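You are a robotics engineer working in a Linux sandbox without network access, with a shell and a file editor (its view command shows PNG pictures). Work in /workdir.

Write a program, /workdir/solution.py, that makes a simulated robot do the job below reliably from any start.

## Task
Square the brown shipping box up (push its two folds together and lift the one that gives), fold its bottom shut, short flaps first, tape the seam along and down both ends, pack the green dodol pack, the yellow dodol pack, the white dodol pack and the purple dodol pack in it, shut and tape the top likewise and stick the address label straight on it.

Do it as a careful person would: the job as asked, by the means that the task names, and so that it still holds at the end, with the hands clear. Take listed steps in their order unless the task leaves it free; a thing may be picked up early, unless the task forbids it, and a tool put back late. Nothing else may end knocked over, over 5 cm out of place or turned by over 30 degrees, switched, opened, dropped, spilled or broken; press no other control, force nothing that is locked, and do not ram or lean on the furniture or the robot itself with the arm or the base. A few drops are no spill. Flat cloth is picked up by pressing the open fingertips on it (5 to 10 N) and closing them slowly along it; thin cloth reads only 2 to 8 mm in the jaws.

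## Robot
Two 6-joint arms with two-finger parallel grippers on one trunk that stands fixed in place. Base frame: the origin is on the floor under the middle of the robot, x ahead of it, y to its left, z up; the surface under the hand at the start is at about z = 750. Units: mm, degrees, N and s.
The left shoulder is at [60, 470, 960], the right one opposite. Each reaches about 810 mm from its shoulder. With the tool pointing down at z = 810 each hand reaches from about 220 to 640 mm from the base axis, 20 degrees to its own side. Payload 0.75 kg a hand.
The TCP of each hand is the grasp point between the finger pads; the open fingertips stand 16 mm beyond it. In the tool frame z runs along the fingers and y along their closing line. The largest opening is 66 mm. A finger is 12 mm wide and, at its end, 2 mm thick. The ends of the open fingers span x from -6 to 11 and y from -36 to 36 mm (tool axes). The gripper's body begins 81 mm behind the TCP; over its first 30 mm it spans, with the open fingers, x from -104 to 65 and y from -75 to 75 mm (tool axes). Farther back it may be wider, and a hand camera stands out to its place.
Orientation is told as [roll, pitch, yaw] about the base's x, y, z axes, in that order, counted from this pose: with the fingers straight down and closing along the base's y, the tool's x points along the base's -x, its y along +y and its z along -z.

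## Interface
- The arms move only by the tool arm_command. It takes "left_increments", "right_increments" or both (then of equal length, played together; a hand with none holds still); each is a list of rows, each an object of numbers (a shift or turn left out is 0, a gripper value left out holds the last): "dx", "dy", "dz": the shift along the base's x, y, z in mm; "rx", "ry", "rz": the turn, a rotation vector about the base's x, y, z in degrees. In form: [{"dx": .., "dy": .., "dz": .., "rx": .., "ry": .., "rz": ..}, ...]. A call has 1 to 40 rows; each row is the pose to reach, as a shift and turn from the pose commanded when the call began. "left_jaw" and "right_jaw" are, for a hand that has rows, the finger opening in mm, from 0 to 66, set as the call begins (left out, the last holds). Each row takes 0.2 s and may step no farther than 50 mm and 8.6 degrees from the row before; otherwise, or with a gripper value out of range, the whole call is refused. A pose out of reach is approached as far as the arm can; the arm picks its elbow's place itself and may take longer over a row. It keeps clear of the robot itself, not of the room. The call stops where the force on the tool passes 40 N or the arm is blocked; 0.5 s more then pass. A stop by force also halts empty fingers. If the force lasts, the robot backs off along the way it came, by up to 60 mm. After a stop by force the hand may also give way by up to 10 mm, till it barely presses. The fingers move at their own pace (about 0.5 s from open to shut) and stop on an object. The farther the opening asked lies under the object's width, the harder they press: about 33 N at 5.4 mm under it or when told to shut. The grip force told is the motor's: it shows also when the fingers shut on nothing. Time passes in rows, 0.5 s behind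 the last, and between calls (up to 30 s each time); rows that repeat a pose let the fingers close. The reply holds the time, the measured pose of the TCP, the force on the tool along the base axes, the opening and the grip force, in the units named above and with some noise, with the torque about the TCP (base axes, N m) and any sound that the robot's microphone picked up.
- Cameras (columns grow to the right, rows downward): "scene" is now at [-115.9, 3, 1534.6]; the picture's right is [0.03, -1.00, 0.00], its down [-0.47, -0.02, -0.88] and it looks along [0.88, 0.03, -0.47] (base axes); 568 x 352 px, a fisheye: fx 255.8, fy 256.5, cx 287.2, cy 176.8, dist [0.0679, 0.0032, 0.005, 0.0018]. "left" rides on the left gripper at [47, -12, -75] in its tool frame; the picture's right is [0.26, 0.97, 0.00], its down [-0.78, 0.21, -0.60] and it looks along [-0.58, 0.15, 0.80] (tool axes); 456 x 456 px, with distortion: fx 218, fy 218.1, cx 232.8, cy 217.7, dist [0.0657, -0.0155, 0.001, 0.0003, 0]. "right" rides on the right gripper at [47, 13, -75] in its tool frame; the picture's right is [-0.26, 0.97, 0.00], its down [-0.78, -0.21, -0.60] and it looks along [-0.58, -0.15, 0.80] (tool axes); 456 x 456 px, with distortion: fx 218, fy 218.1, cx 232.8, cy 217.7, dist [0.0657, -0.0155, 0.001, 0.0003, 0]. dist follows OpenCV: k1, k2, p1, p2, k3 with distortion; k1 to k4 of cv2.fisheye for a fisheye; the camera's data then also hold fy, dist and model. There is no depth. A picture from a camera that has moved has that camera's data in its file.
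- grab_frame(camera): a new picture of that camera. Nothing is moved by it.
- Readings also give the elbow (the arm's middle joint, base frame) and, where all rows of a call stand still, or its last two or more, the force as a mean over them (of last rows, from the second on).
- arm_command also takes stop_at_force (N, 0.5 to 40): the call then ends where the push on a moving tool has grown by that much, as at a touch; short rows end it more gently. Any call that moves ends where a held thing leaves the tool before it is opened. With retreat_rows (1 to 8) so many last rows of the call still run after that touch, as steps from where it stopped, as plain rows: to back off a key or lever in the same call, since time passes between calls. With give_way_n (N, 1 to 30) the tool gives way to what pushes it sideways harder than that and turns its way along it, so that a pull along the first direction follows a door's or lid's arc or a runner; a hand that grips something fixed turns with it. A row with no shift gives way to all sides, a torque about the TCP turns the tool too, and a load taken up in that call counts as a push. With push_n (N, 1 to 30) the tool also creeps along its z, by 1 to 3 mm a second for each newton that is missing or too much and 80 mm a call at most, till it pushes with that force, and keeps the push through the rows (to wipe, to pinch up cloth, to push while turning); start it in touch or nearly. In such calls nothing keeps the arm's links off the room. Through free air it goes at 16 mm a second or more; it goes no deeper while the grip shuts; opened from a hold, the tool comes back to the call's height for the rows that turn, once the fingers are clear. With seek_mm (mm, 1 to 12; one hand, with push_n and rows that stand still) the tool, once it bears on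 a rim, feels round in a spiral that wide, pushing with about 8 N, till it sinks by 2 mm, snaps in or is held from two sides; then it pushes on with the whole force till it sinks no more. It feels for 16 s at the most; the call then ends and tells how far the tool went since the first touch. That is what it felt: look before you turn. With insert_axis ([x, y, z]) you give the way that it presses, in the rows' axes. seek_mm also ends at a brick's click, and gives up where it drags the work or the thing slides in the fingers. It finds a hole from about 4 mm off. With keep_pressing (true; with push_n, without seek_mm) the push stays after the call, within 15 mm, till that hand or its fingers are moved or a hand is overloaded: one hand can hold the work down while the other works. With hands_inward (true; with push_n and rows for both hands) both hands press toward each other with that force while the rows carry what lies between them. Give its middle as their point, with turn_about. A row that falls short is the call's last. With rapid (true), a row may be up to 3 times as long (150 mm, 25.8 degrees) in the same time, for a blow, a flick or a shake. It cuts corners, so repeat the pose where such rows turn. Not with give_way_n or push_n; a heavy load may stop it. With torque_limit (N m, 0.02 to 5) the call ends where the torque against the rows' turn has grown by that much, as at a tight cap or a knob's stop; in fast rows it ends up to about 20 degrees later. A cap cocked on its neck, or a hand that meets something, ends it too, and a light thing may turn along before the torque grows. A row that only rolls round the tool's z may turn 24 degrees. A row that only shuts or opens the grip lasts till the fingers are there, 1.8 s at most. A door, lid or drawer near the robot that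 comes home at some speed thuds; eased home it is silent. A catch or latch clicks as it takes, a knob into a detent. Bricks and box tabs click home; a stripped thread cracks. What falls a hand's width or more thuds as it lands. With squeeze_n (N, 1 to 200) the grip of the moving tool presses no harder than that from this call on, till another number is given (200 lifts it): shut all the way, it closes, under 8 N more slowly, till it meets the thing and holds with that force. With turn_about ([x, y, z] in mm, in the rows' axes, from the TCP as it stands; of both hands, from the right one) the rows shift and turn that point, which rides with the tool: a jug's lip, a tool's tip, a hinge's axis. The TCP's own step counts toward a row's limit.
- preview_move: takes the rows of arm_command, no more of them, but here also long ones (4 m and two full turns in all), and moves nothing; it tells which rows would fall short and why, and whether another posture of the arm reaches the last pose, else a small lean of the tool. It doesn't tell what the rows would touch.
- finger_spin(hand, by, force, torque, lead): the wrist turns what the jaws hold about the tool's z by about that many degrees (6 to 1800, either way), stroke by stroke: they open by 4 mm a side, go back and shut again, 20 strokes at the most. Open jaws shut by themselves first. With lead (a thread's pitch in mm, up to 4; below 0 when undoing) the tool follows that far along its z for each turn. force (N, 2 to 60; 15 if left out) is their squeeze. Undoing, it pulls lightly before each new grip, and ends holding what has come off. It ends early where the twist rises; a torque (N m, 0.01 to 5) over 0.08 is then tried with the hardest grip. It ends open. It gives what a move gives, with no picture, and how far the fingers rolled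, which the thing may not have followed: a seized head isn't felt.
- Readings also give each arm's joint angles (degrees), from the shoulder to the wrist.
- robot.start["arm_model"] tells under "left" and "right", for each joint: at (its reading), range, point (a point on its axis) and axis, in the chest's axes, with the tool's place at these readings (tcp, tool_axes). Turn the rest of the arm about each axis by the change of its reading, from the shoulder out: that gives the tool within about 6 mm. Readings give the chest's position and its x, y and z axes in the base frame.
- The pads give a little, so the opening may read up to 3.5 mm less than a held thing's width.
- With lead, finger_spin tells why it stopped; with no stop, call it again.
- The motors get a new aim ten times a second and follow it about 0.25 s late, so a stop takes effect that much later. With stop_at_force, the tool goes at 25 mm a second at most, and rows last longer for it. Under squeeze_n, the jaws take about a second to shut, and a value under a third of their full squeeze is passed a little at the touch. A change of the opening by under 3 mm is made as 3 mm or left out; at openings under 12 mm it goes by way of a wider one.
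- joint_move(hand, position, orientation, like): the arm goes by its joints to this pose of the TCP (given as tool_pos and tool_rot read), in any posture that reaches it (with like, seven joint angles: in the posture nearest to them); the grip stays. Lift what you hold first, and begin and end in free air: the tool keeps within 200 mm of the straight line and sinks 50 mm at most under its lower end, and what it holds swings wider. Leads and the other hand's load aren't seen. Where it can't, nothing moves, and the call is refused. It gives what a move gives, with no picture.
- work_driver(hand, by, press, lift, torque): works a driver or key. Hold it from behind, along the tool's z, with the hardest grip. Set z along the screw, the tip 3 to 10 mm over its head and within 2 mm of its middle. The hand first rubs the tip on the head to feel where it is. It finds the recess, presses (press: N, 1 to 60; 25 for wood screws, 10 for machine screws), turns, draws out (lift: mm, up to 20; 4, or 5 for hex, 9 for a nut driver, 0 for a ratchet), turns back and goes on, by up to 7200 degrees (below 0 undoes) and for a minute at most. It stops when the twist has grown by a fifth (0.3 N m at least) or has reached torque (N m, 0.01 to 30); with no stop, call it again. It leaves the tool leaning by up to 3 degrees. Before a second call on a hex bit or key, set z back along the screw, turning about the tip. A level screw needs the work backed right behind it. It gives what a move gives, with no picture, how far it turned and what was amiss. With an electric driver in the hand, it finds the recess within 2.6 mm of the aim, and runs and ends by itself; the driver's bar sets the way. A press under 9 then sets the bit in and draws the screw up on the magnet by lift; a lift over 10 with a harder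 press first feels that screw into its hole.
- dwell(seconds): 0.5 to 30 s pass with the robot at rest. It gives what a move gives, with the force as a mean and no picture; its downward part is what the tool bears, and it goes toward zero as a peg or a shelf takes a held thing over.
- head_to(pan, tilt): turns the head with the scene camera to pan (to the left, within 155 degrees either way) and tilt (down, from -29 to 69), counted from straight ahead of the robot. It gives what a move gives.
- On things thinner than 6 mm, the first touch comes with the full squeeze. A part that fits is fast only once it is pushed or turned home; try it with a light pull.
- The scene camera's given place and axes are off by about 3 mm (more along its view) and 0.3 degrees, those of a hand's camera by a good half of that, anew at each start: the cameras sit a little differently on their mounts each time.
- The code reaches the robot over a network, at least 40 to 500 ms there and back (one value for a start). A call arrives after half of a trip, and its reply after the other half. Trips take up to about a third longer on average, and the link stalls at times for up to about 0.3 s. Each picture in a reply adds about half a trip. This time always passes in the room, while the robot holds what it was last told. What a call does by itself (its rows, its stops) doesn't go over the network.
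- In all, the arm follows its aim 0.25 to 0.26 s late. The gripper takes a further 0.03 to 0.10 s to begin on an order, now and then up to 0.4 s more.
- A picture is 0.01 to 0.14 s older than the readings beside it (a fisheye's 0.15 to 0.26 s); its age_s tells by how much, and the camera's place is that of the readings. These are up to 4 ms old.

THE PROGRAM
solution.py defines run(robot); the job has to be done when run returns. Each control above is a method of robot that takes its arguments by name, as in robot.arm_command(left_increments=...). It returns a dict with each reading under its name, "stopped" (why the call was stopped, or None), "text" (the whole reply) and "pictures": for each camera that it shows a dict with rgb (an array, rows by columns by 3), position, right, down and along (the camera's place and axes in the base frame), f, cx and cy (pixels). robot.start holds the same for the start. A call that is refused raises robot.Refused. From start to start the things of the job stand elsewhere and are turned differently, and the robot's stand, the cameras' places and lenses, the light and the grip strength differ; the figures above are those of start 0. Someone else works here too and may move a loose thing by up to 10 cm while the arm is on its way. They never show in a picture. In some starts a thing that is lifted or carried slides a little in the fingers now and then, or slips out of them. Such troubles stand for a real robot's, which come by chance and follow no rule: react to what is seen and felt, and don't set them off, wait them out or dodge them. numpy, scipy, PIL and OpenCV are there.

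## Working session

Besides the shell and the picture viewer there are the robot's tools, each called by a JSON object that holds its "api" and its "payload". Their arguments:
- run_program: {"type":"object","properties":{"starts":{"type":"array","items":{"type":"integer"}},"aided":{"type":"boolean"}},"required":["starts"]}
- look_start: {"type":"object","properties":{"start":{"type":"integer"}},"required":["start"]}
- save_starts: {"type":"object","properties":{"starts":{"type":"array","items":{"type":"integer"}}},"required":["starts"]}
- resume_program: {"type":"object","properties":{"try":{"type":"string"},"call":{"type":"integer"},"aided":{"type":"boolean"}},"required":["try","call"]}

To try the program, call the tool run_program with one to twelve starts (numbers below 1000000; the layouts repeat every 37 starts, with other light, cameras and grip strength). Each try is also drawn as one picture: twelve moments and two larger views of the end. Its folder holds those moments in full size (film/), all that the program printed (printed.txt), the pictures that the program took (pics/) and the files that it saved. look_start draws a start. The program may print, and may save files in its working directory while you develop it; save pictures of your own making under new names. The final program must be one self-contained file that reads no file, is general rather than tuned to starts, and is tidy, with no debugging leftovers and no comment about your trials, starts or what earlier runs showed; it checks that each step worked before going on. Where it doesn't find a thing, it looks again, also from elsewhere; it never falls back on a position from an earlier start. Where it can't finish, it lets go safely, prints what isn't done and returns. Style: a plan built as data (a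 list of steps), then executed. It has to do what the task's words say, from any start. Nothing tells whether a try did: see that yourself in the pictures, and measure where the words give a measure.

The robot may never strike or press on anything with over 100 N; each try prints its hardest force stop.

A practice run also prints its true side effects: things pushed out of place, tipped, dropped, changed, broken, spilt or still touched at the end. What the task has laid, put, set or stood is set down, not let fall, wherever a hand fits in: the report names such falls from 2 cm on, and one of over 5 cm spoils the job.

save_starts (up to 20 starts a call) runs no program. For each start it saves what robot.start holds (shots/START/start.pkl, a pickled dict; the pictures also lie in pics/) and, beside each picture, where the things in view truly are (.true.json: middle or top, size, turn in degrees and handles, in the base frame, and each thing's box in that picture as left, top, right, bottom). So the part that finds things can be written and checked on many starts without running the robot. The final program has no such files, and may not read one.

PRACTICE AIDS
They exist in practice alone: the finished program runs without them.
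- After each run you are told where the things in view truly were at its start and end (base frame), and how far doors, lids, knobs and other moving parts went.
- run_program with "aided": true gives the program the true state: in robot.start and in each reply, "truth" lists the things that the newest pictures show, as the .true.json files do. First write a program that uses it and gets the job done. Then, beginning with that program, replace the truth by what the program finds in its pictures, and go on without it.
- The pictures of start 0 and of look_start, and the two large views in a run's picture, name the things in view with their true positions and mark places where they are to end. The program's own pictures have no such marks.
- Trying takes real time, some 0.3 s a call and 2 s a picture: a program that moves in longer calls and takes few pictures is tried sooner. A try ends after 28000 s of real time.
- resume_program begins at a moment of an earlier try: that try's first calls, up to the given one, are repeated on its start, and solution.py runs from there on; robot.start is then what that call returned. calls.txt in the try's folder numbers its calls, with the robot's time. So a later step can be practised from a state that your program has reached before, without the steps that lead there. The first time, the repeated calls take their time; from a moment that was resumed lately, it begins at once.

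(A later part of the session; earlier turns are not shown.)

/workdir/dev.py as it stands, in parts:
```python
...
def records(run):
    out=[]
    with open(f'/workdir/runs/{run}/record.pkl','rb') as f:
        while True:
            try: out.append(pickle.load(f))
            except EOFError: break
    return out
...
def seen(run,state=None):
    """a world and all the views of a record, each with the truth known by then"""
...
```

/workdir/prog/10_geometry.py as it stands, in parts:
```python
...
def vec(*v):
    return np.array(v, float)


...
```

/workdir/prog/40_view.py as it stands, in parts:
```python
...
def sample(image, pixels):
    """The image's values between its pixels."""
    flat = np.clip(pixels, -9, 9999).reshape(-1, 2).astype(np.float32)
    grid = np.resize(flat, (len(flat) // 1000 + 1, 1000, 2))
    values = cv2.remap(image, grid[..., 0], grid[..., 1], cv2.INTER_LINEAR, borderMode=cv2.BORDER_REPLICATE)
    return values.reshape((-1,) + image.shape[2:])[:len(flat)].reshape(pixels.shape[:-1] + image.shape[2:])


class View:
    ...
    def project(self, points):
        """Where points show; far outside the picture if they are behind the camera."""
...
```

```bash
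cd /workdir; cat prog/70_room.py prog/80_steps.py
```

```text
# ---------------------------------------------------------------- making room on the bench

# Places for the box at which both hands can do all their work.
STATIONS = [level(x, y, BENCH_Z, -26) for x, y in ((385, -40), (370, -45), (370, -60), (355, -65), (355, -90))]
FLARED = vec(-20, 0, -20, 0)
PACK_OPENING, PINCH_OPENING, GUN_OPENING, LABEL_OPENING = 64.0, 40.0, 46.0, 24.0
SQUARING_OPENINGS, SHORT_OPENINGS = {"left": 0.0, "right": WIDE_OPEN}, {"left": 30.0, "right": WIDE_OPEN}
BOTH_OPEN = dict.fromkeys(SIDE, WIDE_OPEN)


def crosswise(station):
    """Where the box stands with a short flap toward each hand."""
    return level(station[0, 3] - 10, station[1, 3] - 30, BENCH_Z, -90)


def landing(station):
    return level(station[0, 3], station[1, 3] - 45, BENCH_Z, -120)


def swept(points, places):
    """The points near the bench that something passes on its way through these places."""
    cloud = np.concatenate([apply(T, points) for T in along(places, 20, 8)])
    return np.unique(np.round(cloud[cloud[:, 2] < BENCH_Z + 110] / 6) * 6, axis=0)


def box_zone(box, *places):
    return swept(box.shape().points(20), places)


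def station_zone(station):
    """What the box and the hands pass, near the bench, from the box's standing up till it is packed."""
    box = Box("bottom up", station)
    return np.concatenate([box_zone(box, crosswise(station), station),
                           box_zone(Box("upright", station), landing(station), station)]
                          + [swept(hand_points(WIDE_OPEN), whole(flipping(box, landing(station), hand)[0]))
                             for hand in SIDE])


def choose_station(world):
    """Picks the first station at which the box, the hands and the gun keep clear of the feeder and the gun's place."""
    gun = GUN.at(inv(GUN_GRASP)).points()
    for station in STATIONS:
        box = Box("upright", station, flaps=FLARED)
        zone = np.concatenate([station_zone(station), swept(gun, whole(taping(box, inv(GUN_GRASP))))]
                              + [swept(hand_points(WIDE_OPEN), whole(shutting_long(box, hand)[0])) for hand in SIDE])
        if world.things("box", *PACK_COLOURS).clearance(zone) > 22:
            world.station = station
            return
    raise Failed("there is no room on the bench to stand the box up")


def plan_squaring(world):
    """Where the flat box is to lie for both hands to reach its folds, and how far it goes left as it is squared."""
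    box, fixed = world.box, world.things("box", *PACK_COLOURS)
    outline = box.shape().points(30)
    moves = [(0, 0, 0)] + list(itertools.product(range(-60, 21, 20), range(-20, 181, 20), range(-10, 51, 10)))
    found = []
    for move in sorted(moves, key=lambda m: norm(vec(*m) * (1, 1, 2))):
        start = box.but(place=slid(box.place, move))
        points = apply(start.place, outline)
        if any(move) and (start.place[0, 3] < world.near_edge + 130 or fixed.clearance(points) < 20
                          or world.bare_round(points[points[:, 0] > world.near_edge + 10]).min() <= 0):
            continue
        for shift in range(0, 126, 25):
            squared = Box("lying", start.place @ pose(None, -shift * X))
            # After a slide, which is never exact, the left hand needs some reach to spare.
            spare = start.but(place=shifted(start.place, vec(8, -16, 0) * any(move)))
            if not any(world["left"].courses(whole(path), 8) for path in squaring(spare, shift, "left")[:2]):
                continue
            chosen = {hand: world[hand].best_path(squaring(start, shift, hand), hand_points(opening), fixed, 12)
                      for hand, opening in SQUARING_OPENINGS.items()}
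            if all(chosen.values()) and fixed.clearance(box_zone(squared, squared.place)) > 20 and world["right"].best_path(
                    standing_up(squared, crosswise(world.station)), hand_points(PINCH_OPENING), world.bounds):
                zone = np.concatenate([box_zone(box, box.place, start.place), box_zone(squared, squared.place)] + [
                    swept(hand_points(SQUARING_OPENINGS[hand]), whole(chosen[hand][0])) for hand in SIDE])
                found.append((len(packs_in(world, zone)), len(found), start.place, shift, zone))
                break
        if found and (not any(move) or len(found) == 8 or not found[-1][0]):
            break
    if not found:
        raise Failed("the hands cannot get at the folds of the flat box")
    return min(found)[2:]


def loose_packs(world):
    return [name for name in PACK_COLOURS if name in world.places]


def packs_in(world, zone):
    return [name for name in loose_packs(world) if SHAPES[name].at(world.places[name]).clearance(zone) < 12]


def packer(world, name, place, box):
    """A hand that can take a pack from this place and put it into the box; None if neither can."""
    grasp, obstacles = pack_grasp(*SLOTS[name][2:]), box.solids() + world.bounds
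    for other, where in world.places.items():
        if other not in PACK_COLOURS[:PACK_COLOURS.index(name) + 1]:
            obstacles = obstacles + world.shapes[other].at(where)
    for hand in sorted(SIDE, key=lambda h: norm(world[h].shoulder - place[:3, 3])):
        arm = world[hand]
        if (arm.best_path(taking_pack(place, grasp), hand_points(PACK_OPENING), obstacles, 8)
                and arm.courses(whole(packing(box, name, grasp)[0]), 6)):
            return hand
    return None


def free_places(world, name, zone):
    """Places on the bare bench, clear of the zone and with room for the fingers, the best first."""
    zone = zone[zone[:, 2] < BENCH_Z + PACK_SIZE[2] + 12]
    others = world.things(name).points(8)
    maps = []
    for points in (zone, others[others[:, 2] < BENCH_Z + 80]):
        free = np.ones(BENCH_MAP.shape[:2], np.uint8)
        cells = np.clip(np.round((points - BENCH_MAP[0, 0])[:, :2] / MAP_PITCH), 0, np.array(free.shape) - 1).astype(int)
        free[cells[:, 0], cells[:, 1]] = 0
        maps.append(np.minimum(cv2.distanceTransform(free, cv2.DIST_L2, 5), 999) * MAP_PITCH)
    middles, found = BENCH_MAP[::5, ::5].reshape(-1, 3), []
    for yaw in range(0, 180, 15):
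        points = middles[:, None] + apply(level(0, 0, 0, yaw), SHAPES[name].points(24))
        to_zone, to_others = (sample(m, (points - BENCH_MAP[0, 0])[..., 1::-1] / MAP_PITCH).min(1) for m in maps)
        fits = (to_zone > 20) & (to_others > 28) & (world.bare_round(points).min(1) > 8)
        cost = np.linalg.norm(middles - world.places[name][:3, 3], axis=1) - 2 * np.minimum(to_zone, 80)
        found += [(c, x, y, yaw) for c, (x, y, _) in zip(cost[fits], middles[fits])]
    return [level(x, y, BENCH_Z, yaw) for _, x, y, yaw in sorted(found)]


def grips(world, name, place):
    """The hands and grasps with which a pack can be taken from a place."""
    obstacles, points = world.things(name) + world.bounds, hand_points(PACK_OPENING)
    return [(hand, grasp) for tilt in (10, 25, 40) for hand in SIDE for grasp in [pack_grasp(tilt, 0)]
            if world[hand].best_path(taking_pack(place, grasp), points, obstacles, 5)]


def plan_move(world, name, start, places, suits=lambda place: True):
    """The hand, the grasp and the goal for moving a pack to the first of these places that suits; or None."""
    obstacles, points, takers = world.things(name) + world.bounds, hand_points(PACK_OPENING), grips(world, name, start)
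    for place in places if takers else []:
        able = [(hand, grasp) for hand, grasp in takers
                if any(world[hand].postures(path["put"][0]) for path in putting_pack(place, grasp))]
        if able and suits(place):
            for hand, grasp in able:
                if world[hand].best_path(putting_pack(place, grasp), points, obstacles, 8):
                    return hand, grasp, place
    return None


def parking_moves(world, zone, last_chance):
    """Moves that make room, the most useful first: to a pack's waiting place, to the other hand, or just aside."""
    box = Box("upright", world.station, flaps=FLARED)
    all_zones = np.r_[zone, station_zone(world.station),
                      swept(hand_points(GUN_OPENING), whole(taking_gun(world.places["gun"])[0]))]
    misplaced = [name for name in loose_packs(world)
                 if name in packs_in(world, all_zones) or not packer(world, name, world.places[name], box)]
    waiting = {name: list(itertools.islice((place for place in free_places(world, name, all_zones)
                                            if packer(world, name, place, box)), 60)) for name in misplaced}
    for name in misplaced:
        yield name, plan_move(world, name, world.places[name], waiting[name])
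    for name in misplaced:
        between = sorted(free_places(world, name, zone[:0]), key=lambda T: abs(T[1, 3]) + abs(T[0, 3] - 340))[:40]
        yield name, plan_move(world, name, world.places[name], between,
                              lambda place: plan_move(world, name, place, waiting[name]))
    zone = all_zones if last_chance else zone
    for name in packs_in(world, zone):
        yield name, plan_move(world, name, world.places[name], free_places(world, name, zone))
    if packs_in(world, zone):
        raise Failed("there is no room to put the packs aside")


def make_room(world, zone, last_chance):
    """Moves the packs out of this zone and, as far as can be done now, to where they can wait to be packed."""
    for _ in range(12):
        name, move = next(((name, move) for name, move in parking_moves(world, zone, last_chance) if move), (None, None))
        if not move:
            return
        hand, grasp, place = move
        take_pack(world, hand, name, grasp)
        put_pack(world, hand, place)
    raise Failed("the packs do not stay where they are put")


# ---------------------------------------------------------------- the steps

def take_pack(world, hand, name, grasp):
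    arm = world[hand]
    paths = world.reach(name, lambda _: taking_pack(world.places[name], grasp), {hand: PACK_OPENING})
    world.play(paths, "come", "grasp", step=12)
    if not 43 < world.grip(hand, 0, squeeze=12) < 51:
        raise Failed(f"the {name} pack is not square between the fingers")
    arm.hold(name, inv(grasp))
    world.play(paths, "lift", step=12)


def release_pack(world, paths):
    (hand,) = paths
    if not 43 < world[hand].opening < 51:
        raise Failed(f"the {world[hand].holds} pack has slipped")
    world.play(paths, "come", "enter", step=15)
    world.play(paths, "put", step=5)
    world.grip(hand, 62)
    world[hand].hold(None)
    world.play(paths, "leave", step=20)


def put_pack(world, hand, place):
    name = world[hand].holds
    paths = {hand: world.approach(hand, putting_pack(place, inv(world[hand].in_hand)), but=name)[0]}
    world.places[name] = place
    release_pack(world, paths)
    world.find(name, world.look(hand))


def slide_box(world, goal):
    paths = world.reach("box", lambda _: sliding(world.box, goal), {"right": WIDE_OPEN})
    world.play(paths, "come")
    world.play(paths, "press", "draw", step=6, turn=2)
    world.play(paths, "leave", step=10)
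    world.box.place = goal


def turn_box(world, goal):
    """Brings the open box to a place, unless it is there."""
    for _ in range(3):
        place = world.box.place
        if norm(place[:3, 3] - goal[:3, 3]) < 14 and abs(wrap(yaw_of(place) - yaw_of(goal), 180)) < 6:
            return
        make_room(world, box_zone(world.box, place), True)
        paths = world.reach("box", lambda _: turning(world.box, goal), {"right": PINCH_OPENING})
        carry_box(world, paths, world.box.but(place=goal))
    raise Failed("the box does not stay where it is put")


def carry_box(world, paths, result):
    """Carries the box by one flap."""
    world.play(paths, "come", "grasp", step=12)
    if not 0.5 < world.grip("right", 0) < 8:
        raise Failed("the flap is not between the fingers")
    world.play(paths, "lift", step=8)
    world.play(paths, "carry", step=15, turn=5)
    world.play(paths, "put", step=6)
    world.box = result
    world.grip("right", PINCH_OPENING)
    world.play(paths, "leave", step=15)
    world.find_box(world.look("scene"))


def square_up(world):
    for _ in range(4):
        start, shift, zone = plan_squaring(world)
        make_room(world, zone, False)
        if np.allclose(start, world.box.place):
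            break
        slide_box(world, start)
        world.rest("right")
        world.find_box()
    paths = world.reach("box", lambda hand: squaring(world.box, shift, hand), SQUARING_OPENINGS)
    world.play(paths, "come")
    world.play(paths, "grip", step=5)
    world.play(paths, "lift", step=10)
    world.play(paths, "overbend", step=8)
    world.wait(20)
    world.play(paths, "ease", step=10)
    world.play(paths, "leave", step=12)
    place = world.box.place @ pose(None, -shift * X)
    world.box = Box("lying", place)
    world.rest(*SIDE)
    world.find_box(like=[Box("lying", place, square) for square in (90, 72, 52, 28, 2)])
    if not 78 < world.box.square < 102:
        raise Failed("the box is not square")


def stand_up(world):
    goal = crosswise(world.station)
    make_room(world, box_zone(world.box, world.box.place, goal), True)
    paths = world.reach("box", lambda _: standing_up(world.box, goal), {"right": PINCH_OPENING})
    carry_box(world, paths, Box("bottom up", goal, world.box.square))


def fold_short_flaps(world):
    turn_box(world, crosswise(world.station))
    paths = world.reach("box", lambda hand: overbending(world.box, hand), BOTH_OPEN)
    world.play(paths, "come")
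    world.play(paths, "fold", step=8)
    world.expect(SIDE, 12, "the short flaps do not go down")
    world.wait(25)
    world.play(paths, "leave", step=12)
    world.box.flaps[[NEAR, FAR]] = 92
    world.find_box(world.look("scene"))


def straddle(world, paths):
    """With both long flaps down under the two hands, the left one takes them over."""
    left, right = ({hand: paths[hand]} for hand in SIDE)
    world.expect(SIDE, 16, "the long flaps do not go down")
    world.box.flaps[:] = 90
    world.play(right, "hold", step=5, turn=3)
    world.wait(15)
    world["left"].tip = vec(11, 34, 16)
    world.play(left, "swing", step=4, turn=3)
    world["left"].tip = vec(11, 0, 16)
    world.play(left, "hold", step=4, turn=3)
    world.play(right, "leave", step=12)


def shut_bottom(world):
    turn_box(world, world.station)
    paths = world.reach("box", lambda hand: shutting_long(world.box, hand), BOTH_OPEN)
    world.play(paths, "come")
    world.play(paths, "fold", step=8)
    straddle(world, paths)


def shut_top(world):
    short = world.reach("box", lambda hand: shutting_short(world.box, hand), SHORT_OPENINGS)
    left, right = ({hand: short[hand]} for hand in SIDE)
    world.play(short, "come")
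    world.play(short, "fold", step=8)
    world.expect(SIDE, 16, "the short flaps do not go down")
    world.play(right, "span", "press", step=4)
    world.play(left, "leave", step=12)
    world.box.flaps[[NEAR, FAR]] = 90
    paths = {}
    for hand in SIDE:
        paths.update(world.reach("box", lambda _: shutting_long(world.box, hand), {hand: WIDE_OPEN}))
        world.play({hand: paths[hand]}, "come")
        world.play({hand: paths[hand]}, "fold", step=8)
        if hand == "left":
            world.box.flaps[LEFT] = 90
            world.play(right, "leave", step=12)
    straddle(world, paths)


def take_gun(world):
    arm = world["right"]
    paths = world.reach("gun", lambda _: taking_gun(world.places["gun"]), {"right": GUN_OPENING})
    world.play(paths, "come", "grasp", step=10)
    if not 18 < world.grip("right", 0) < 26:
        raise Failed("the gun's handle is not between the fingers")
    arm.hold("gun", inv(GUN_GRASP))
    world.play(paths, "lift", step=8)


def put_gun_back(world):
    arm = world["right"]
    paths = {"right": world.approach("right", putting_gun(world.places["gun"], arm.in_hand), but="gun")[0]}
    world.play(paths, "come", "lower", step=12)
    world.play(paths, "put", step=4)
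    world.grip("right", GUN_OPENING)
    arm.hold(None)
    world.play(paths, "leave", step=12)
    world.find("gun", world.look("right"))


def tape(world):
    """Tapes the seam while the left hand holds the flaps down."""
    arm = world["right"]

    def look_again():
        views = [world.look("scene"), world.look("right")]
        world.find_in_hand("right", *views)
        arm.tip = apply(arm.in_hand, ROLLER)
        return {"left": holding_seam(world.box)}, {"right": taping(world.box, arm.in_hand)}

    take_gun(world)
    world.find_box(world.look("scene"))
    world.approach("right", [taping(world.box, arm.in_hand)])
    left, right = look_again()
    world.play(right, "come", step=20, turn=5)
    world.play(right, "up", "begin", step=5, turn=3)
    world.play(left, "leave", step=12)
    world.play(right, "along", step=5, turn=3)
    world.play(left, "steady", step=8)
    world.play(right, "down", "cut", step=4, turn=3)
    world.play(right, "leave", step=15)
    world.play(left, "free", step=15)
    put_gun_back(world)
    world.rest(*SIDE)
    world.find_box()


def turn_over(world):
    goal = landing(world.station)
    make_room(world, box_zone(world.box, world.box.place), True)
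    paths = world.reach("box", lambda hand: flipping(world.box, goal, hand), BOTH_OPEN)
    world.play(paths, "come", step=20)
    world.play(paths, "clasp", step=4)
    world.play(paths, "lift", step=10)
    world.play(paths, "rise", step=15, turn=4)
    world.play(paths, "roll", turn=5)
    world.play(paths, "lower", step=15, turn=4)
    world.play(paths, "put", step=5)
    world.box = Box("upright", goal)
    world.play(paths, "leave", step=10)
    world.find_box(world.look("scene"))


def open_wide(world):
    turn_box(world, world.station)
    paths = world.reach("box", lambda hand: flaring(world.box, hand), BOTH_OPEN)
    world.play(paths, "come", "enter", step=15)
    world.play(paths, "bend", step=6)
    world.wait(8)
    world.play(paths, "leave", step=12)
    world.box.flaps = FLARED.copy()
    world.rest(*SIDE)
    world.find_box()


def pack(world, name):
    grasp = pack_grasp(*SLOTS[name][2:])
    hand = packer(world, name, world.places[name], world.box)
    if not hand:
        make_room(world, box_zone(world.box, world.box.place), True)
        hand = packer(world, name, world.places[name], world.box)
    if not hand:
        raise Failed(f"no hand can bring the {name} pack into the box")
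    world.rest(OTHER[hand])
    take_pack(world, hand, name, grasp)
    paths = world.reach("box", lambda _: packing(world.box, name, inv(world[hand].in_hand)), {hand: None})
    del world.places[name]
    release_pack(world, paths)


def stick_label(world):
    pass
```

```bash
cd /workdir; cat prog/90_run.py prog/95_debug.py prog/96_devrun.py bd.sh dry.py dev.py
```

```text
# ---------------------------------------------------------------- the plan

PLAN = [
    ("find the things", survey),
    ("measure the arms' errors", calibrate),
    ("choose where to work", choose_station),
    ("square the box up", square_up),
    ("stand the box bottom up", stand_up),
    ("fold the bottom's short flaps", fold_short_flaps),
    ("shut the bottom", shut_bottom),
    ("tape the bottom", tape),
    ("turn the box over", turn_over),
    ("open the top wide", open_wide),
    *[(f"pack the {name} pack", functools.partial(pack, name=name)) for name in PACK_COLOURS],
    ("shut the top", shut_top),
    ("tape the top", tape),
    ("stick the label on", stick_label),
]


# ---------------------------------------------------------------- development only
import pickle, sys, time, traceback, os
np.set_printoptions(precision=1, suppress=True, linewidth=200)
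TRUTH, RECORD, OFFLINE = {}, [], False


class Recorder:
    def __init__(self, robot):
        self.robot, self.Refused, self.start = robot, robot.Refused, robot.start
        self.note("start", {}, robot.start)

    def note(self, name, arguments, reply):
        TRUTH.update({x["name"].replace("brown shipping box", "box"): dict(x, call=len(RECORD)) for x in reply.get("truth", [])})
        if OFFLINE: RECORD.append(None); return
        r = dict(reply)
        r["pictures"] = {c: dict(p, rgb=cv2.imencode(".png", np.asarray(p["rgb"]))[1]) for c, p in reply.get("pictures", {}).items()}
        RECORD.append(None)
        with open("record.pkl", "ab") as f: pickle.dump((name, {k: v for k, v in arguments.items() if "increments" not in k}, r), f)

    def __getattr__(self, name):
        def call(**arguments):
            try: reply = getattr(self.robot, name)(**arguments)
            except self.Refused as e:
                self.note(name, arguments, {"refused": str(e)}); raise
            self.note(name, arguments, reply)
            return reply
        return call


def true_place(name):
    x = TRUTH.get({"gun": "red tape gun", "feeder": "address label"}.get(name, name + " dodol pack"))
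    if x is None: return None
    if name == "feeder": return level(*x["centre"][:2], 825, x["yaw"] + 90) @ inv(LABEL_ON_FEEDER)
    return level(*x["centre"][:2], x["foot_top_z"][0], x["yaw"])


def true_box():
    """pose of the box's own frame (z toward its top), its square angle and flaps, from the newest truth"""
    parts = {k: x for k, x in TRUTH.items() if k == "box" or k.startswith("box ") and "now" in x}
    if not parts: return None
    newest = max(x["call"] for x in parts.values())
    square = 2
    walls = [(x["call"], 180 - x["now"] if "back" in k else x["now"]) for k, x in parts.items() if "wall" in k]
    if walls: square = max(walls)[1]
    flaps = np.zeros((2, 4)); M = box_solids(square, OPEN, OPEN).middles; P, Q = [], []
    for w, n in enumerate(("front", "right", "back", "left")):
        x = parts.get("box %s wall" % n if w else "box")
        if x and x["call"] == newest: P.append(M[w]); Q.append(x["centre"])
        for e, s in ((0, -1), (1, 1)):
            x = parts.get("box %s %s flap" % (n, ("bottom", "top")[e]))
            if x: flaps[e, w] = x["now"]
            if x and x["call"] == newest: P.append(M[w] + UP * s * HALF_HEIGHT[w]); Q.append(x["pivot"])
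    P, Q = np.array(P), np.array(Q, float)
    if len(P) < 3 or np.linalg.svd(P - P.mean(0))[1][1] < 20: return None
    R = Rotation.align_vectors(Q - Q.mean(0), P - P.mean(0))[0].as_matrix()
    return pose(R, Q.mean(0) - R @ P.mean(0)), square, flaps


def place_error(A, B, period=360):
    return "-" if B is None else "%.1f %.1f %.1f" % (*(A[:2, 3] - B[:2, 3]), wrap(yaw_of(A) - yaw_of(B), period))


def box_report(world):
    t = true_box(); B = world.box
    if B is None: return ""
    s = "box %s %.0f %.0f %.0f sq %.0f %s" % (B.stance[0], *B.place[:2, 3], yaw_of(B.place), B.square, B.flaps.round().astype(int))
    if t is None: return s
    T, square, flaps = t; D = inv(B.middle) @ T; own = T[:3, :3].T @ B.middle[:3, :3]
    end = int(own[2, 2] > 0); N = np.array([-Y, -X, Y, X]); order = [int(np.argmax(N @ own @ n)) for n in N]
    e = inv(B.place)[:3, :3] @ (B.middle[:3, 3] - T[:3, 3])
    return s + " TRUE sq %.0f %s err %.1f %.1f %.1f yaw %.1f tilt %.0f" % (square, flaps[end][order].round().astype(int), *e, wrap(yaw_of(B.middle) - yaw_of(T), 180), acos(abs(D[2, 2]))) + (" low %s" % flaps[1 - end].round().astype(int) if np.abs(flaps[1 - end] - 90 * (B.stance == "upright")).max() > 4 else "")


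def save_state(world, index):
    if OFFLINE: return
    state = {k: v for k, v in vars(world).items() if k not in ("robot", "reply")}
    with open("state%02d.pkl" % index, "wb") as f: Pickler(f).dump((len(RECORD), state, dict(TRUTH)))


class Pickler(pickle.Pickler):
    def persistent_id(self, x):
        if isinstance(x, type) and x.__name__ in ("Arm", "Chain", "Box", "Solids", "View", "Layout"): return x.__name__


class Unpickler(pickle.Unpickler):
    def persistent_load(self, name): return globals()[name]


def load_state(world, path):
    with open(path, "rb") as f: calls, state, truth = Unpickler(f).load()
    vars(world).update(state); TRUTH.update({k: dict(x, call=-1) for k, x in truth.items()})
    return calls




def run(robot):
    world = World(Recorder(robot))
    if STATE: load_state(world, STATE)
    look = World.find_box
    def find_box(self, *a, **k):
        try: return look(self, *a, **k)
        finally:
            if VERBOSE: print("   ", len(RECORD) - 1, box_report(self))
    World.find_box = find_box
    find = World.find
    def find_thing(self, name, *a):
        T = find(self, name, *a)
        if VERBOSE and self.station is not None: print("   ", len(RECORD) - 1, name, place_error(T, true_place(name), 180))
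        return T
    World.find = find_thing
    try:
        if "before" in globals(): before(world)
        for index, (task, step) in list(enumerate(PLAN))[FIRST:UPTO]:
            t = time.process_time()
            step(world)
            print(index, task, "call", len(RECORD) - 1, "t %.0f cpu %.0f" % (world.reply["time_s"], time.process_time() - t), " ".join(s[7:] for s in world.sounds).replace("rip", "r"))
            world.sounds.clear(); save_state(world, index + 1)
        if "after" in globals(): after(world)
    except Failed as e:
        print("FAILED", len(RECORD) - 1, e, [(f.name, f.lineno) for f in traceback.extract_tb(e.__traceback__)[1:]], world.sounds); save_state(world, 99)
        for c in ("scene", "left", "right"): world.look(c)
        print(box_report(world))
    except Exception: traceback.print_exc(file=sys.stdout)
#!/bin/bash
# dev build: bd.sh FIRST UPTO [run whose state FIRST is loaded] [extra file]
cd /workdir
{ cat prog/[0-8]*.py prog/90_*.py prog/95_debug.py prog/96_devrun.py
  echo; echo "FIRST, UPTO, VERBOSE = $1, $2, ${V:-1}"
  if [ -n "$3" ] && [ "$3" != - ]; then printf 'STATE = "/workdir/runs/%s/state%02d.pkl"\n' $3 ${S:-$1}; else echo "STATE = None"; fi
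  [ -n "$4" ] && cat $4; } > solution.py
python3 -m py_compile solution.py && echo built
#!/usr/bin/env python3
# dry.py STARTS...: runs the plan on a purely kinematic robot; things are where the program takes them to be
import sys; sys.path.insert(0,'/workdir')
import dev
from dev import *
exec(compile(open('/workdir/prog/90_run.py').read(),'90_run.py','exec'),vars(dev))
class Fake:
    class Refused(Exception): pass
    def __init__(s,n):
        r=pickle.load(open('/workdir/shots/%d/start.pkl'%n,'rb'))
        s.state=dict(r,stopped=None,text=''); s.start=dict(s.state); s.calls=0
        A={h:Arm(h,r) for h in SIDE}; s.C={h:Chain(h) for h in SIDE}
        s.T={h:A[h].read_T for h in SIDE}; s.q={h:A[h].read_q for h in SIDE}; s.world=None
    def out(s,dt):
        s.state['time_s']+=dt; s.calls+=1
        for h in SIDE:
            q=s.world[h].aim_q; T=s.C[h].tool(q)
            s.state[h+'_tool_pos']=list(T[:3,3]); s.state[h+'_tool_rot']=list(Rotation.from_matrix(T[:3,:3]@TOOL_DOWN).as_euler('xyz',degrees=True)); s.state[h+'_joint angles']=list(np.insert(q,2,0))
        return dict(s.state)
    def arm_command(s,**a):
        for h in SIDE:
            if h+'_jaw' in a:
                f=sys._getframe(4).f_code.co_name
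                s.state[h+'_gripper_width']=a[h+'_jaw'] or {'take_pack':47.4,'take_gun':21.7,'carry_box':3}.get(f,0)
        return s.out(0.7+0.2*max(len(a.get(h+'_increments',[])) for h in SIDE))
    def joint_move(s,**a): return s.out(2)
    def head_to(s,**a): return s.out(1)
    def dwell(s,seconds): return s.out(seconds)
class Blind(World):
    def look(s,c): return None
    def find(s,name,*v): return s.places[name]
    def find_box(s,*v,like=()):
        if like: s.box=like[0]
        return s.box
    def find_in_hand(s,*a): pass
def table(n):
    L=layout(n); t=things(n)
    f=L['feeder'][:3,3]; ys=[L[c][1,3] for c in PACK_COLOURS]
    return TABLES.get(n%37,(230 if L['flat'][0,3]<465 else 278, max(ys)+50))
TABLES=json.load(open('/workdir/tables.json')) if os.path.exists('/workdir/tables.json') else {}
TABLES={int(k):v for k,v in TABLES.items()}
def world_for(n,seed=None):
    L=layout(n); near,left=table(n)[:2]
    if 'gun' not in L: g=table(n)[2:]; L['gun']=level(g[0],g[1],750,g[2])
    f=Fake(n%37); w=Blind(f); f.world=w
    for h in SIDE: w.swing(h,REST)
    w.box=Box('lying',L.pop('flat'),2.0); w.places=L; w.near_edge=near
    x,y=BENCH_MAP[...,0],BENCH_MAP[...,1]; g=L['gun']
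    bare=np.uint8((x>near)&(y<left)&(y>g[1,3]-(70))&(x<near+440))
    w.bare=cv2.distanceTransform(bare,cv2.DIST_L2,5)*MAP_PITCH
    w.walls=STAND+block("wall",(near+BENCH_DEPTH,-1500,700),(1200,900,1100))
    return w
if __name__=='__main__':
    log=[]
    def wrapf(name,fmt):
        g=getattr(dev,name)
        def h(*a,**k): log.append(fmt(*a,**k)); return g(*a,**k)
        setattr(dev,name,h)
    P=lambda T:'%.0f,%.0f,%.0f'%(T[0,3],T[1,3],yaw_of(T))
    wrapf('put_pack',lambda w,h,p:'%s:%s>%s'%(h[0],w[h].holds[0],P(p)))
    wrapf('slide_box',lambda w,g:'slide %s>%s'%(P(w.box.place),P(g)))
    args=sys.argv[1:]; upto=None
    if args[0].startswith('-'): upto=int(args.pop(0)[1:])
    for n in (range(37) if args==['all'] else map(int,args)):
        w=world_for(n); log.clear(); t=time.time()
        for i,(name,step) in list(enumerate(dev.PLAN))[2:upto]:
            try: step(w)
            except Failed as e: log.append('FAILED %s: %s'%(name,e)); break
            if i==2: log.append('st %.0f,%.0f'%tuple(w.station[:2,3]))
            if i==3: log.append('sq '+P(w.box.place))
        print(n,*log,'t%.0f cpu%.0f'%(w.reply['time_s'],time.time()-t),flush=True)
import pickle, json, os, sys, glob, time
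for _f in sorted(glob.glob('/workdir/prog/[0-8]*.py')): exec(compile(open(_f).read(), _f, 'exec'))
np.set_printoptions(precision=1, suppress=True, linewidth=200)
def things(s):
    d={}
    for f in glob.glob(f'/workdir/shots/{s%37}/pics/*.true.json'):
        for x in json.load(open(f))['things']: d[x['name'].replace("brown shipping box","box")]=x
    return d
def load_png(f):
    j=json.load(open(f[:-4]+'.json')); j['rgb']=cv2.imread(f)[:,:,::-1].copy(); return View(j)
FLAT=np.column_stack([X,UP,-Y])
def flat_from_truth(t):
    """level pose of the middle of the flat box; x points from fold A to fold C"""
    yaw=t['box inside']['yaw']; R=rot(UP,yaw); P=[]
    S=box_solids(2,OPEN,OPEN)
    for w,n in enumerate(('front','right','back','left')):
        for i,k in ((w,'box %s wall'%n if w else 'box'),(4+w,'box %s bottom flap'%n),(8+w,'box %s top flap'%n)):
            if k in t: m=S.middles[i]; P.append(np.array(t[k]['centre'])-R@vec(-m[0],m[2],0))
    return level(*np.mean(P,0)[:2],750,yaw)
GUNS={0:(547,-539,17),2:(459,-599,10),6:(530,-559,-2),9:(546,-585,18),19:(512,-501,-8),28:(488,-488,12),32:(459,-448,10),36:(519,-615,11),26:(459,-498,10)}
def layout(s):
    t=things(s); out={'flat':flat_from_truth(t)}
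    for c in PACK_COLOURS:
        x=t.get(c+' dodol pack')
        if x: out[c]=level(*x['centre'][:2],750,x['yaw'])
    x=t.get('address label')
    if x: out['feeder']=level(*x['centre'][:2],825,x['yaw']+90)@inv(LABEL_ON_FEEDER)
    if s%37 in GUNS: g=GUNS[s%37]; out['gun']=level(g[0],g[1],750,g[2])
    return out
def rest_view(s): return load_png(sorted(glob.glob(f'/workdir/runs/058_start{s}/pics/*scene.png'))[-1])
RESTS=(0,2,6,9,14,16,19,20,23,28,32,36)
def ids(v,S):
    h,w=v.rgb.shape[:2]; px=np.stack(np.meshgrid(np.arange(w),np.arange(h)),-1).reshape(-1,2)
    c=v.project(S.points(60)); keep=((px>c.min(0)-3)&(px<c.max(0)+3)).all(1)
    out=np.full(len(px),-1)
    if keep.any():
        d=S.hits(v.T[:3,3],v.rays(px[keep])); out[keep]=np.where(np.isfinite(d.min(1)),d.argmin(1),-1)
    return out.reshape(h,w)
def draw(v,S,others=NOTHING,s=3,im=None,col=(0,255,0)):
    if im is None: im=cv2.resize(np.clip(v.rgb/v.gains,0,255).astype(np.uint8)[:,:,::-1],None,fx=s,fy=s,interpolation=cv2.INTER_CUBIC)
    for p in outline(v,S,others)[2]: cv2.circle(im,tuple(np.round((p+0.5)*s-0.5).astype(int).tolist()),1 if s>2 else 0,col,-1)
    return im
FLATBOX=box_solids(2,OPEN,OPEN).at(pose(np.column_stack([-X,UP,Y]),(0,0,0)))
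FLATBOX=FLATBOX.at(pose(None,(0,0,6.3)))
def tile(ims,cols,f='/workdir/v/a.png'):
    H=max(i.shape[0] for i in ims);W=max(i.shape[1] for i in ims)
    ims=[cv2.copyMakeBorder(i,0,H-i.shape[0],0,W-i.shape[1],0) for i in ims]
    while len(ims)%cols: ims.append(np.zeros_like(ims[0]))
    cv2.imwrite(f,np.vstack([np.hstack(ims[i:i+cols]) for i in range(0,len(ims),cols)]))
def pack_solids(c): return SHAPES.get(c,SHAPES['white'])
exec(compile(open('/workdir/prog/95_debug.py').read(),'95_debug.py','exec'))
def records(run):
    out=[]
    with open(f'/workdir/runs/{run}/record.pkl','rb') as f:
        while True:
            try: out.append(pickle.load(f))
            except EOFError: break
    return out
def decoded(r): return dict(r,pictures={c:dict(p,rgb=cv2.imdecode(p['rgb'],1)) for c,p in r.get('pictures',{}).items()})
class Replay:
    class Refused(Exception): pass
    def __init__(s,run,at=0): s.log=records(run); s.i=at+1; s.start=decoded(s.log[at][2])
    def __getattr__(s,name):
        def call(**a):
            n,_,r=s.log[s.i]; s.i+=1
            assert n==name,(s.i,n,name)
            if 'refused' in r: raise s.Refused(r['refused'])
            return decoded(r)
        return call
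OFFLINE=True
def seen(run,state=None):
    """a world and all the views of a record, each with the truth known by then"""
    log=records(run); R=Replay(run); TRUTH.clear(); w=World(Recorder(R)); views=[]
    if state is not None: load_state(w,f'/workdir/runs/{run}/state%02d.pkl'%state)
    for i,(n,a,r) in enumerate(log[1:],1):
        R.i=i
        if 'refused' in r: continue
        if n=='grab_frame': v=w.look(a['camera']); v.call=i; v.truth=dict(TRUTH); v.opening={h:w[h].opening for h in SIDE}; v.tools={h:w[h].T for h in SIDE}; views.append(v)
        else: w.call(n)
    return w,views
def why(hand,paths,k=None):
    c=Chain(hand)
    for p in (paths if isinstance(paths,list) else [paths])[:k]:
        print(len(c.courses(whole(p))),*['%s%s'%(n,[x.round().astype(int).tolist() for x in c.postures(pushing(leg[-1])[0])[:1]]) for n,leg in p.items()])
def hands_gap(TL,TR,ol=66,orr=66): return min(hand_solids(ol).at(TL).distance(apply(TR,hand_points(orr))).min(),hand_solids(orr).at(TR).distance(apply(TL,hand_points(ol))).min())
def top(w,*clouds,s=0.6):
    im=np.full((int(620*s),int(1300*s),3),255,np.uint8); P=lambda p:(int((520-p[1])*s),int((800-p[0])*s))
    for p in BENCH_MAP[::2,::2].reshape(-1,3)[w.bare[::2,::2].ravel()>0]: im[P(p)[1],P(p)[0]]=(255,200,150)
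    for c,col in zip(clouds,((0,0,255),(0,160,0))):
        for p in c[c[:,2]<800]: cv2.circle(im,P(p),0,col,-1)
    for n,T in w.places.items():
        cv2.polylines(im,[cv2.convexHull(np.array([P(p) for p in w.shapes[n].at(T).points()]))],True,(0,0,0),1); cv2.putText(im,n[0],P(T[:3,3]),0,0.4,(0,0,0))
    cv2.polylines(im,[cv2.convexHull(np.array([P(p) for p in w.box.solids().points()]))],True,(0,100,180),2)
    cv2.rectangle(im,(0,0),im.shape[1::-1],(0,0,0)); return im
```

```bash
cd /workdir; ls runs/060_start26 runs/060_start26/film; cat runs/060_start26/printed.txt; sed -n 50,75p runs/060_start26/calls.txt | cut -c1-250; python3 - <<'E'
from dev import *
log=records('060_start26')
for i in range(52,len(log)):
    n,a,r=log[i]
    if n=='grab_frame':
        y=[x for x in r.get('truth',[]) if 'yellow' in x['name']]
        print(i,n,a,[ (x['centre'],x['yaw']) for x in y])
    else: print(i,n,{k:v for k,v in a.items() if k not in('like',)},r.get('stopped'),r['right_tool_pos'],r['right_tool_rot'],r['right_joint angles'],r['right_wrist_force'])
E
```

```text
runs/060_start26:
calls.txt
film
film.png
pics
printed.txt
record.pkl
solution.py
state01.pkl
state02.pkl
state03.pkl
state99.pkl

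runs/060_start26/film:
00_0s.png
01_17s.png
02_30s.png
03_58s.png
04_78s.png
05_101s.png
06_122s.png
07_157s.png
08_178s.png
09_214s.png
10_247s.png
11_271s.png
(-150, 0, 1050) right hand would fall short: row 2 (row 2: the arm would meet the robot's body; short by 37.0 mm and 0.0 degrees; no clear posture reaches the last pose from here; it does with the tool turned by [0.0, 30.0, 1.0] degrees about the base axes)
(-250, 0, 1050) right hand would fall short: row 2 (row 2: the arm would meet the robot's body; short by 137.0 mm and 0.0 degrees; no clear posture reaches the last pose from here)
(100, -100, 820) right hand would fall short: row 2 (row 2: the arm would meet the robot's body; short by 29.0 mm and 0.0 degrees; no clear posture reaches the last pose from here)
(-100, -150, 1000) every row is in reach
0 find the things call 6 t 17 cpu 4 
    7 box l 443 -181 -90 sq 2 [0 0 0 0]
1 measure the arms' errors call 51 t 213 cpu 8 
2 choose where to work call 51 t 213 cpu 0 
    53 yellow 2.4 -1.6 -0.3
    62 yellow 2.6 -1.6 -0.2
FAILED 65 the right hand did not get to its place [('square_up', 1809), ('make_room', 1736), ('take_pack', 1745), ('reach', 1124), ('approach', 1118), ('go_to', 1027), ('travel', 689), ('settle', 697)] []
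box l 442 -179 -90 sq 2 [0 0 0 0] TRUE sq 2 [0 0 0 0] err 1.5 1.8 -0.1 yaw 0.0 tilt 0
50 196.3 s arm_command
51 196.7 s grab_frame
52 204.3 s arm_command
53 204.8 s grab_frame
54 213.1 s arm_command
55 213.5 s grab_frame
56 233.5 s arm_command
57 233.9 s grab_frame
58 236.8 s arm_command
59 239.5 s arm_command
60 241.7 s arm_command
61 243.2 s arm_command
62 245.2 s arm_command
63 246.6 s arm_command
64 248.1 s arm_command
65 249.8 s arm_command
66 250.2 s grab_frame
67 266.9 s arm_command
68 268.1 s arm_command
69 269.2 s joint_move
70 269.6 s grab_frame
71 270.3 s grab_frame
72 270.9 s grab_frame
52 arm_command {} None [369.0, -524.2, 1181.0] [0.2, -16.1, -10.2] [-10.1, -15.3, 0.0, 84.2, 0.2, 95.0, 0.1] [2.7, -1.6, 0.5]
53 grab_frame {'camera': 'left'} [([330.0, 98.0, 768.0], 0.0)]
54 arm_command {} None [368.9, -524.2, 1181.3] [0.2, -16.2, -10.2] [-10.1, -15.3, 0.0, 84.2, 0.2, 95.0, 0.1] [2.2, 0.0, -0.1]
55 arm_command {'squeeze_n': 12, 'left_jaw': 0.0} None [368.7, -524.2, 1181.5] [0.2, -16.2, -10.2] [-10.1, -15.4, 0.0, 84.2, 0.2, 95.0, 0.1] [2.6, 0.0, 0.5]
56 arm_command {} None [368.6, -524.1, 1181.6] [0.3, -16.2, -10.2] [-10.1, -15.4, 0.0, 84.2, 0.2, 95.0, 0.1] [2.6, -0.5, 0.3]
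57 arm_command {} None [368.6, -524.1, 1181.7] [0.3, -16.2, -10.2] [-10.1, -15.4, 0.0, 84.2, 0.2, 95.0, 0.1] [2.0, 0.3, 0.6]
58 arm_command {} None [368.5, -524.1, 1181.8] [0.3, -16.3, -10.2] [-10.1, -15.4, 0.0, 84.2, 0.2, 95.0, 0.1] [2.4, -0.6, 0.8]
59 arm_command {} None [368.4, -524.0, 1181.9] [0.3, -16.3, -10.2] [-10.1, -15.4, 0.0, 84.2, 0.2, 95.0, 0.1] [1.9, 0.2, 0.8]
60 arm_command {'squeeze_n': 200, 'left_jaw': 62.0} None [368.3, -524.0, 1182.0] [0.3, -16.3, -10.2] [-10.1, -15.4, 0.0, 84.2, 0.2, 95.0, 0.1] [1.8, 0.3, 0.5]
61 arm_command {} None [368.3, -524.0, 1182.1] [0.3, -16.3, -10.2] [-10.1, -15.5, 0.0, 84.2, 0.2, 95.0, 0.1] [1.5, -0.8, 1.1]
62 grab_frame {'camera': 'left'} [([328.0, 77.0, 768.0], 0.0)]
63 arm_command {} None [264.3, -19.0, 980.8] [-1.3, -27.4, 0.9] [76.1, 23.2, 0.0, 77.3, -27.7, 75.3, 81.7] [-3.7, -11.9, -2.2]
64 arm_command {} None [264.4, -18.7, 981.0] [-1.2, -27.4, 0.8] [76.1, 23.2, 0.0, 77.2, -27.7, 75.3, 81.7] [-3.3, -11.1, -1.9]
65 joint_move {'hand': 'right', 'position': [268.5076873937775, -17.68865722642789, 987.8637675726013], 'orientation': [-0.5851902139274815, -27.98931706176707, 0.3822192388724483]} None [266.0, -19.5, 980.6] [-1.6, -27.5, 0.9] [76.0, 23.3, 0.0, 77.1, -27.8, 75.5, 81.5] [-3.7, -13.4, -4.3]
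66 grab_frame {'camera': 'scene'} [([328.0, 77.0, 768.0], 0.0)]
67 grab_frame {'camera': 'left'} [([328.0, 77.0, 768.0], 0.0)]
68 grab_frame {'camera': 'right'} [([328.0, 77.0, 768.0], 0.0)]
```

```bash
cd /workdir; ls runs/060_start26/pics | tail -8; cat mont.py; python3 - <<'E'
from dev import *
log=records('060_start26')
for i in range(60,66):
    n,a,r=log[i]
    if n!='grab_frame': print(i,n,r['left_tool_pos'],r['left_joint angles'],r['left_wrist_force'],r['left_elbow'],r['right_elbow'])
print(log[63][2]['text'])
E
```

```text
088_left.json
088_left.png
093_scene.json
093_scene.png
094_left.json
094_left.png
095_right.json
095_right.png
#!/usr/bin/env python3
# usage: mont.py out.png cols scale files...   (wrist pictures named r*/l* or *_left/_right are turned 180 deg if -f)
import sys,cv2,numpy as np,os
a=sys.argv[1:]
flip='-f' in a
if flip: a.remove('-f')
out,cols,scale=a[0],int(a[1]),float(a[2])
ims=[]
for f in a[3:]:
    crop=None
    if ':' in f: f,c=f.split(':'); crop=list(map(int,c.split(',')))
    im=cv2.imread(f)
    if im is None: print('missing',f); continue
    if flip and im.shape[0]==456: im=im[::-1,::-1]
    if crop: im=im[crop[1]:crop[3],crop[0]:crop[2]]
    im=cv2.resize(np.ascontiguousarray(im),None,fx=scale,fy=scale,interpolation=cv2.INTER_CUBIC if scale>1 else cv2.INTER_AREA)
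    cv2.putText(im,os.path.basename(f)[:-4],(4,16),0,0.55,(0,0,255),2)
    ims.append(im)
H=max(i.shape[0] for i in ims);W=max(i.shape[1] for i in ims)
ims=[cv2.copyMakeBorder(i,0,H-i.shape[0],0,W-i.shape[1],0) for i in ims]
while len(ims)%cols: ims.append(np.zeros_like(ims[0]))
cv2.imwrite(out,np.vstack([np.hstack(ims[i:i+cols]) for i in range(0,len(ims),cols)]))
60 arm_command [329.2, 79.7, 776.6] [59.4, 36.6, 0.0, 93.3, -13.2, 46.1, 65.9] [1.4, -1.7, 3.5] [175.0, 275.0, 1165.0] [38.0, -466.0, 1265.0]
61 arm_command [319.4, 78.2, 850.6] [60.4, 27.8, 0.0, 92.3, -11.1, 55.6, 63.8] [-0.6, 2.4, -6.4] [155.1, 303.1, 1198.0] [38.0, -466.0, 1265.0]
63 arm_command [319.2, 75.9, 856.1] [60.6, 27.3, 0.0, 92.0, -11.2, 55.7, 64.0] [1.6, -2.8, -3.9] [153.9, 304.1, 1199.1] [100.9, -302.1, 1212.1]
64 arm_command [319.2, 75.9, 856.3] [60.6, 27.3, 0.0, 92.0, -11.2, 55.7, 64.0] [2.1, -2.7, -3.7] [153.9, 304.1, 1199.1] [100.9, -302.1, 1212.1]
65 joint_move [319.2, 75.8, 856.5] [60.6, 27.3, 0.0, 92.0, -11.2, 55.7, 64.0] [1.4, -4.3, -3.9] [153.9, 304.1, 1199.1] [101.7, -302.0, 1212.2]
time_s: 266.9
left_tool_pos: [319.2, 75.9, 856.1]
left_tool_rot: [0.3, -10.7, -2.5]
left_wrist_force: [1.6, -2.8, -3.9]
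left_torque: [-0.05, 0.02, -0.01]
left_gripper_width: 62.3
left_finger_force: 0.1
left_joint angles: [60.6, 27.3, 0.0, 92.0, -11.2, 55.7, 64.0]
left_elbow: [153.9, 304.1, 1199.1]
right_tool_pos: [264.3, -19.0, 980.8]
right_tool_rot: [-1.3, -27.4, 0.9]
right_wrist_force: [-3.7, -11.9, -2.2]
right_torque: [-0.22, 0.09, -0.13]
right_gripper_width: 66.0
right_finger_force: 0.0
right_joint angles: [76.1, 23.2, 0.0, 77.3, -27.7, 75.3, 81.7]
right_elbow: [100.9, -302.1, 1212.1]
right hand out of reach, approached as far as the arm can: row 40 (row 40: the arm would meet the other arm; short by 13.0 mm and 0.0 degrees)
right joints allow a turn about the tool's z of: [0.0, -50.0]
chest position: [0.2, -0.1, 960.1]
chest axes: [[1.0, 0.0, 0.0], [0.0, 1.0, 0.0], [0.0, 0.0, 1.0]]
head pan, tilt: [-11.9, 51.9]
```

View /workdir/runs/060_start26/film/11_271s.png

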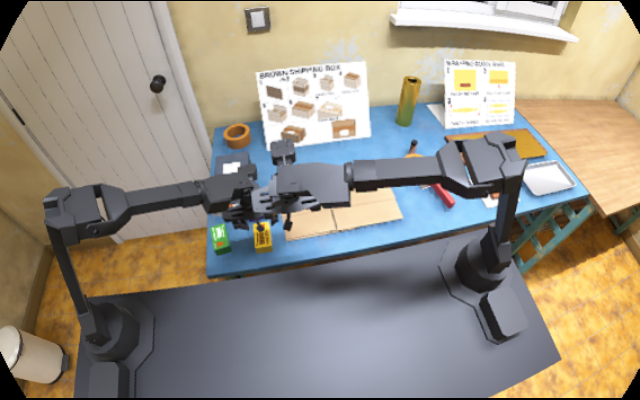

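```bash
cd /workdir; python3 - <<'E'
from dev import *
w,views=seen('060_start26')
v=[x for x in views if x.camera=='scene'][1]
s=2.5
im=cv2.resize(np.clip(v.rgb/v.gains,0,255).astype(np.uint8)[:,:,::-1],None,fx=s,fy=s,interpolation=cv2.INTER_CUBIC)
for x in (-100,0,100,175):
    for y in range(-500,501,100):
        p=(v.project(vec(x,y,834))+0.5)*s
        cv2.circle(im,tuple(p.astype(int).tolist()),2,(0,255,0),-1); cv2.putText(im,'%d,%d'%(x,y),tuple((p+3).astype(int).tolist()),0,0.35,(0,255,255))
cv2.imwrite('v/a.png',im)
for p in ((35,100),(35,215),(-60,100),(35,-200),(120,0)):
    px=v.project(vec(*p,834)); print(p,px,sample(v.rgb,px[None]),sample(v.saturation.astype(np.float32),px[None]),sample(v.hue.astype(np.float32),px[None]))
E
```

```text
(35, 100) [229.6 293.9] [[ 95.8 100.9 111.2]] [0.1] [-111.6]
(35, 215) [186.9 299.8] [[76.1 79.5 87.6]] [0.1] [-109.]
(-60, 100) [234.4 331. ] [[ 97.1 101.8 112. ]] [0.1] [-110.6]
(35, -200) [341.9 271.2] [[124.9 130.5 142.8]] [0.1] [-110.1]
(120, 0) [262.4 257.3] [[105.8 110.2 120.9]] [0.1] [-108.8]
```

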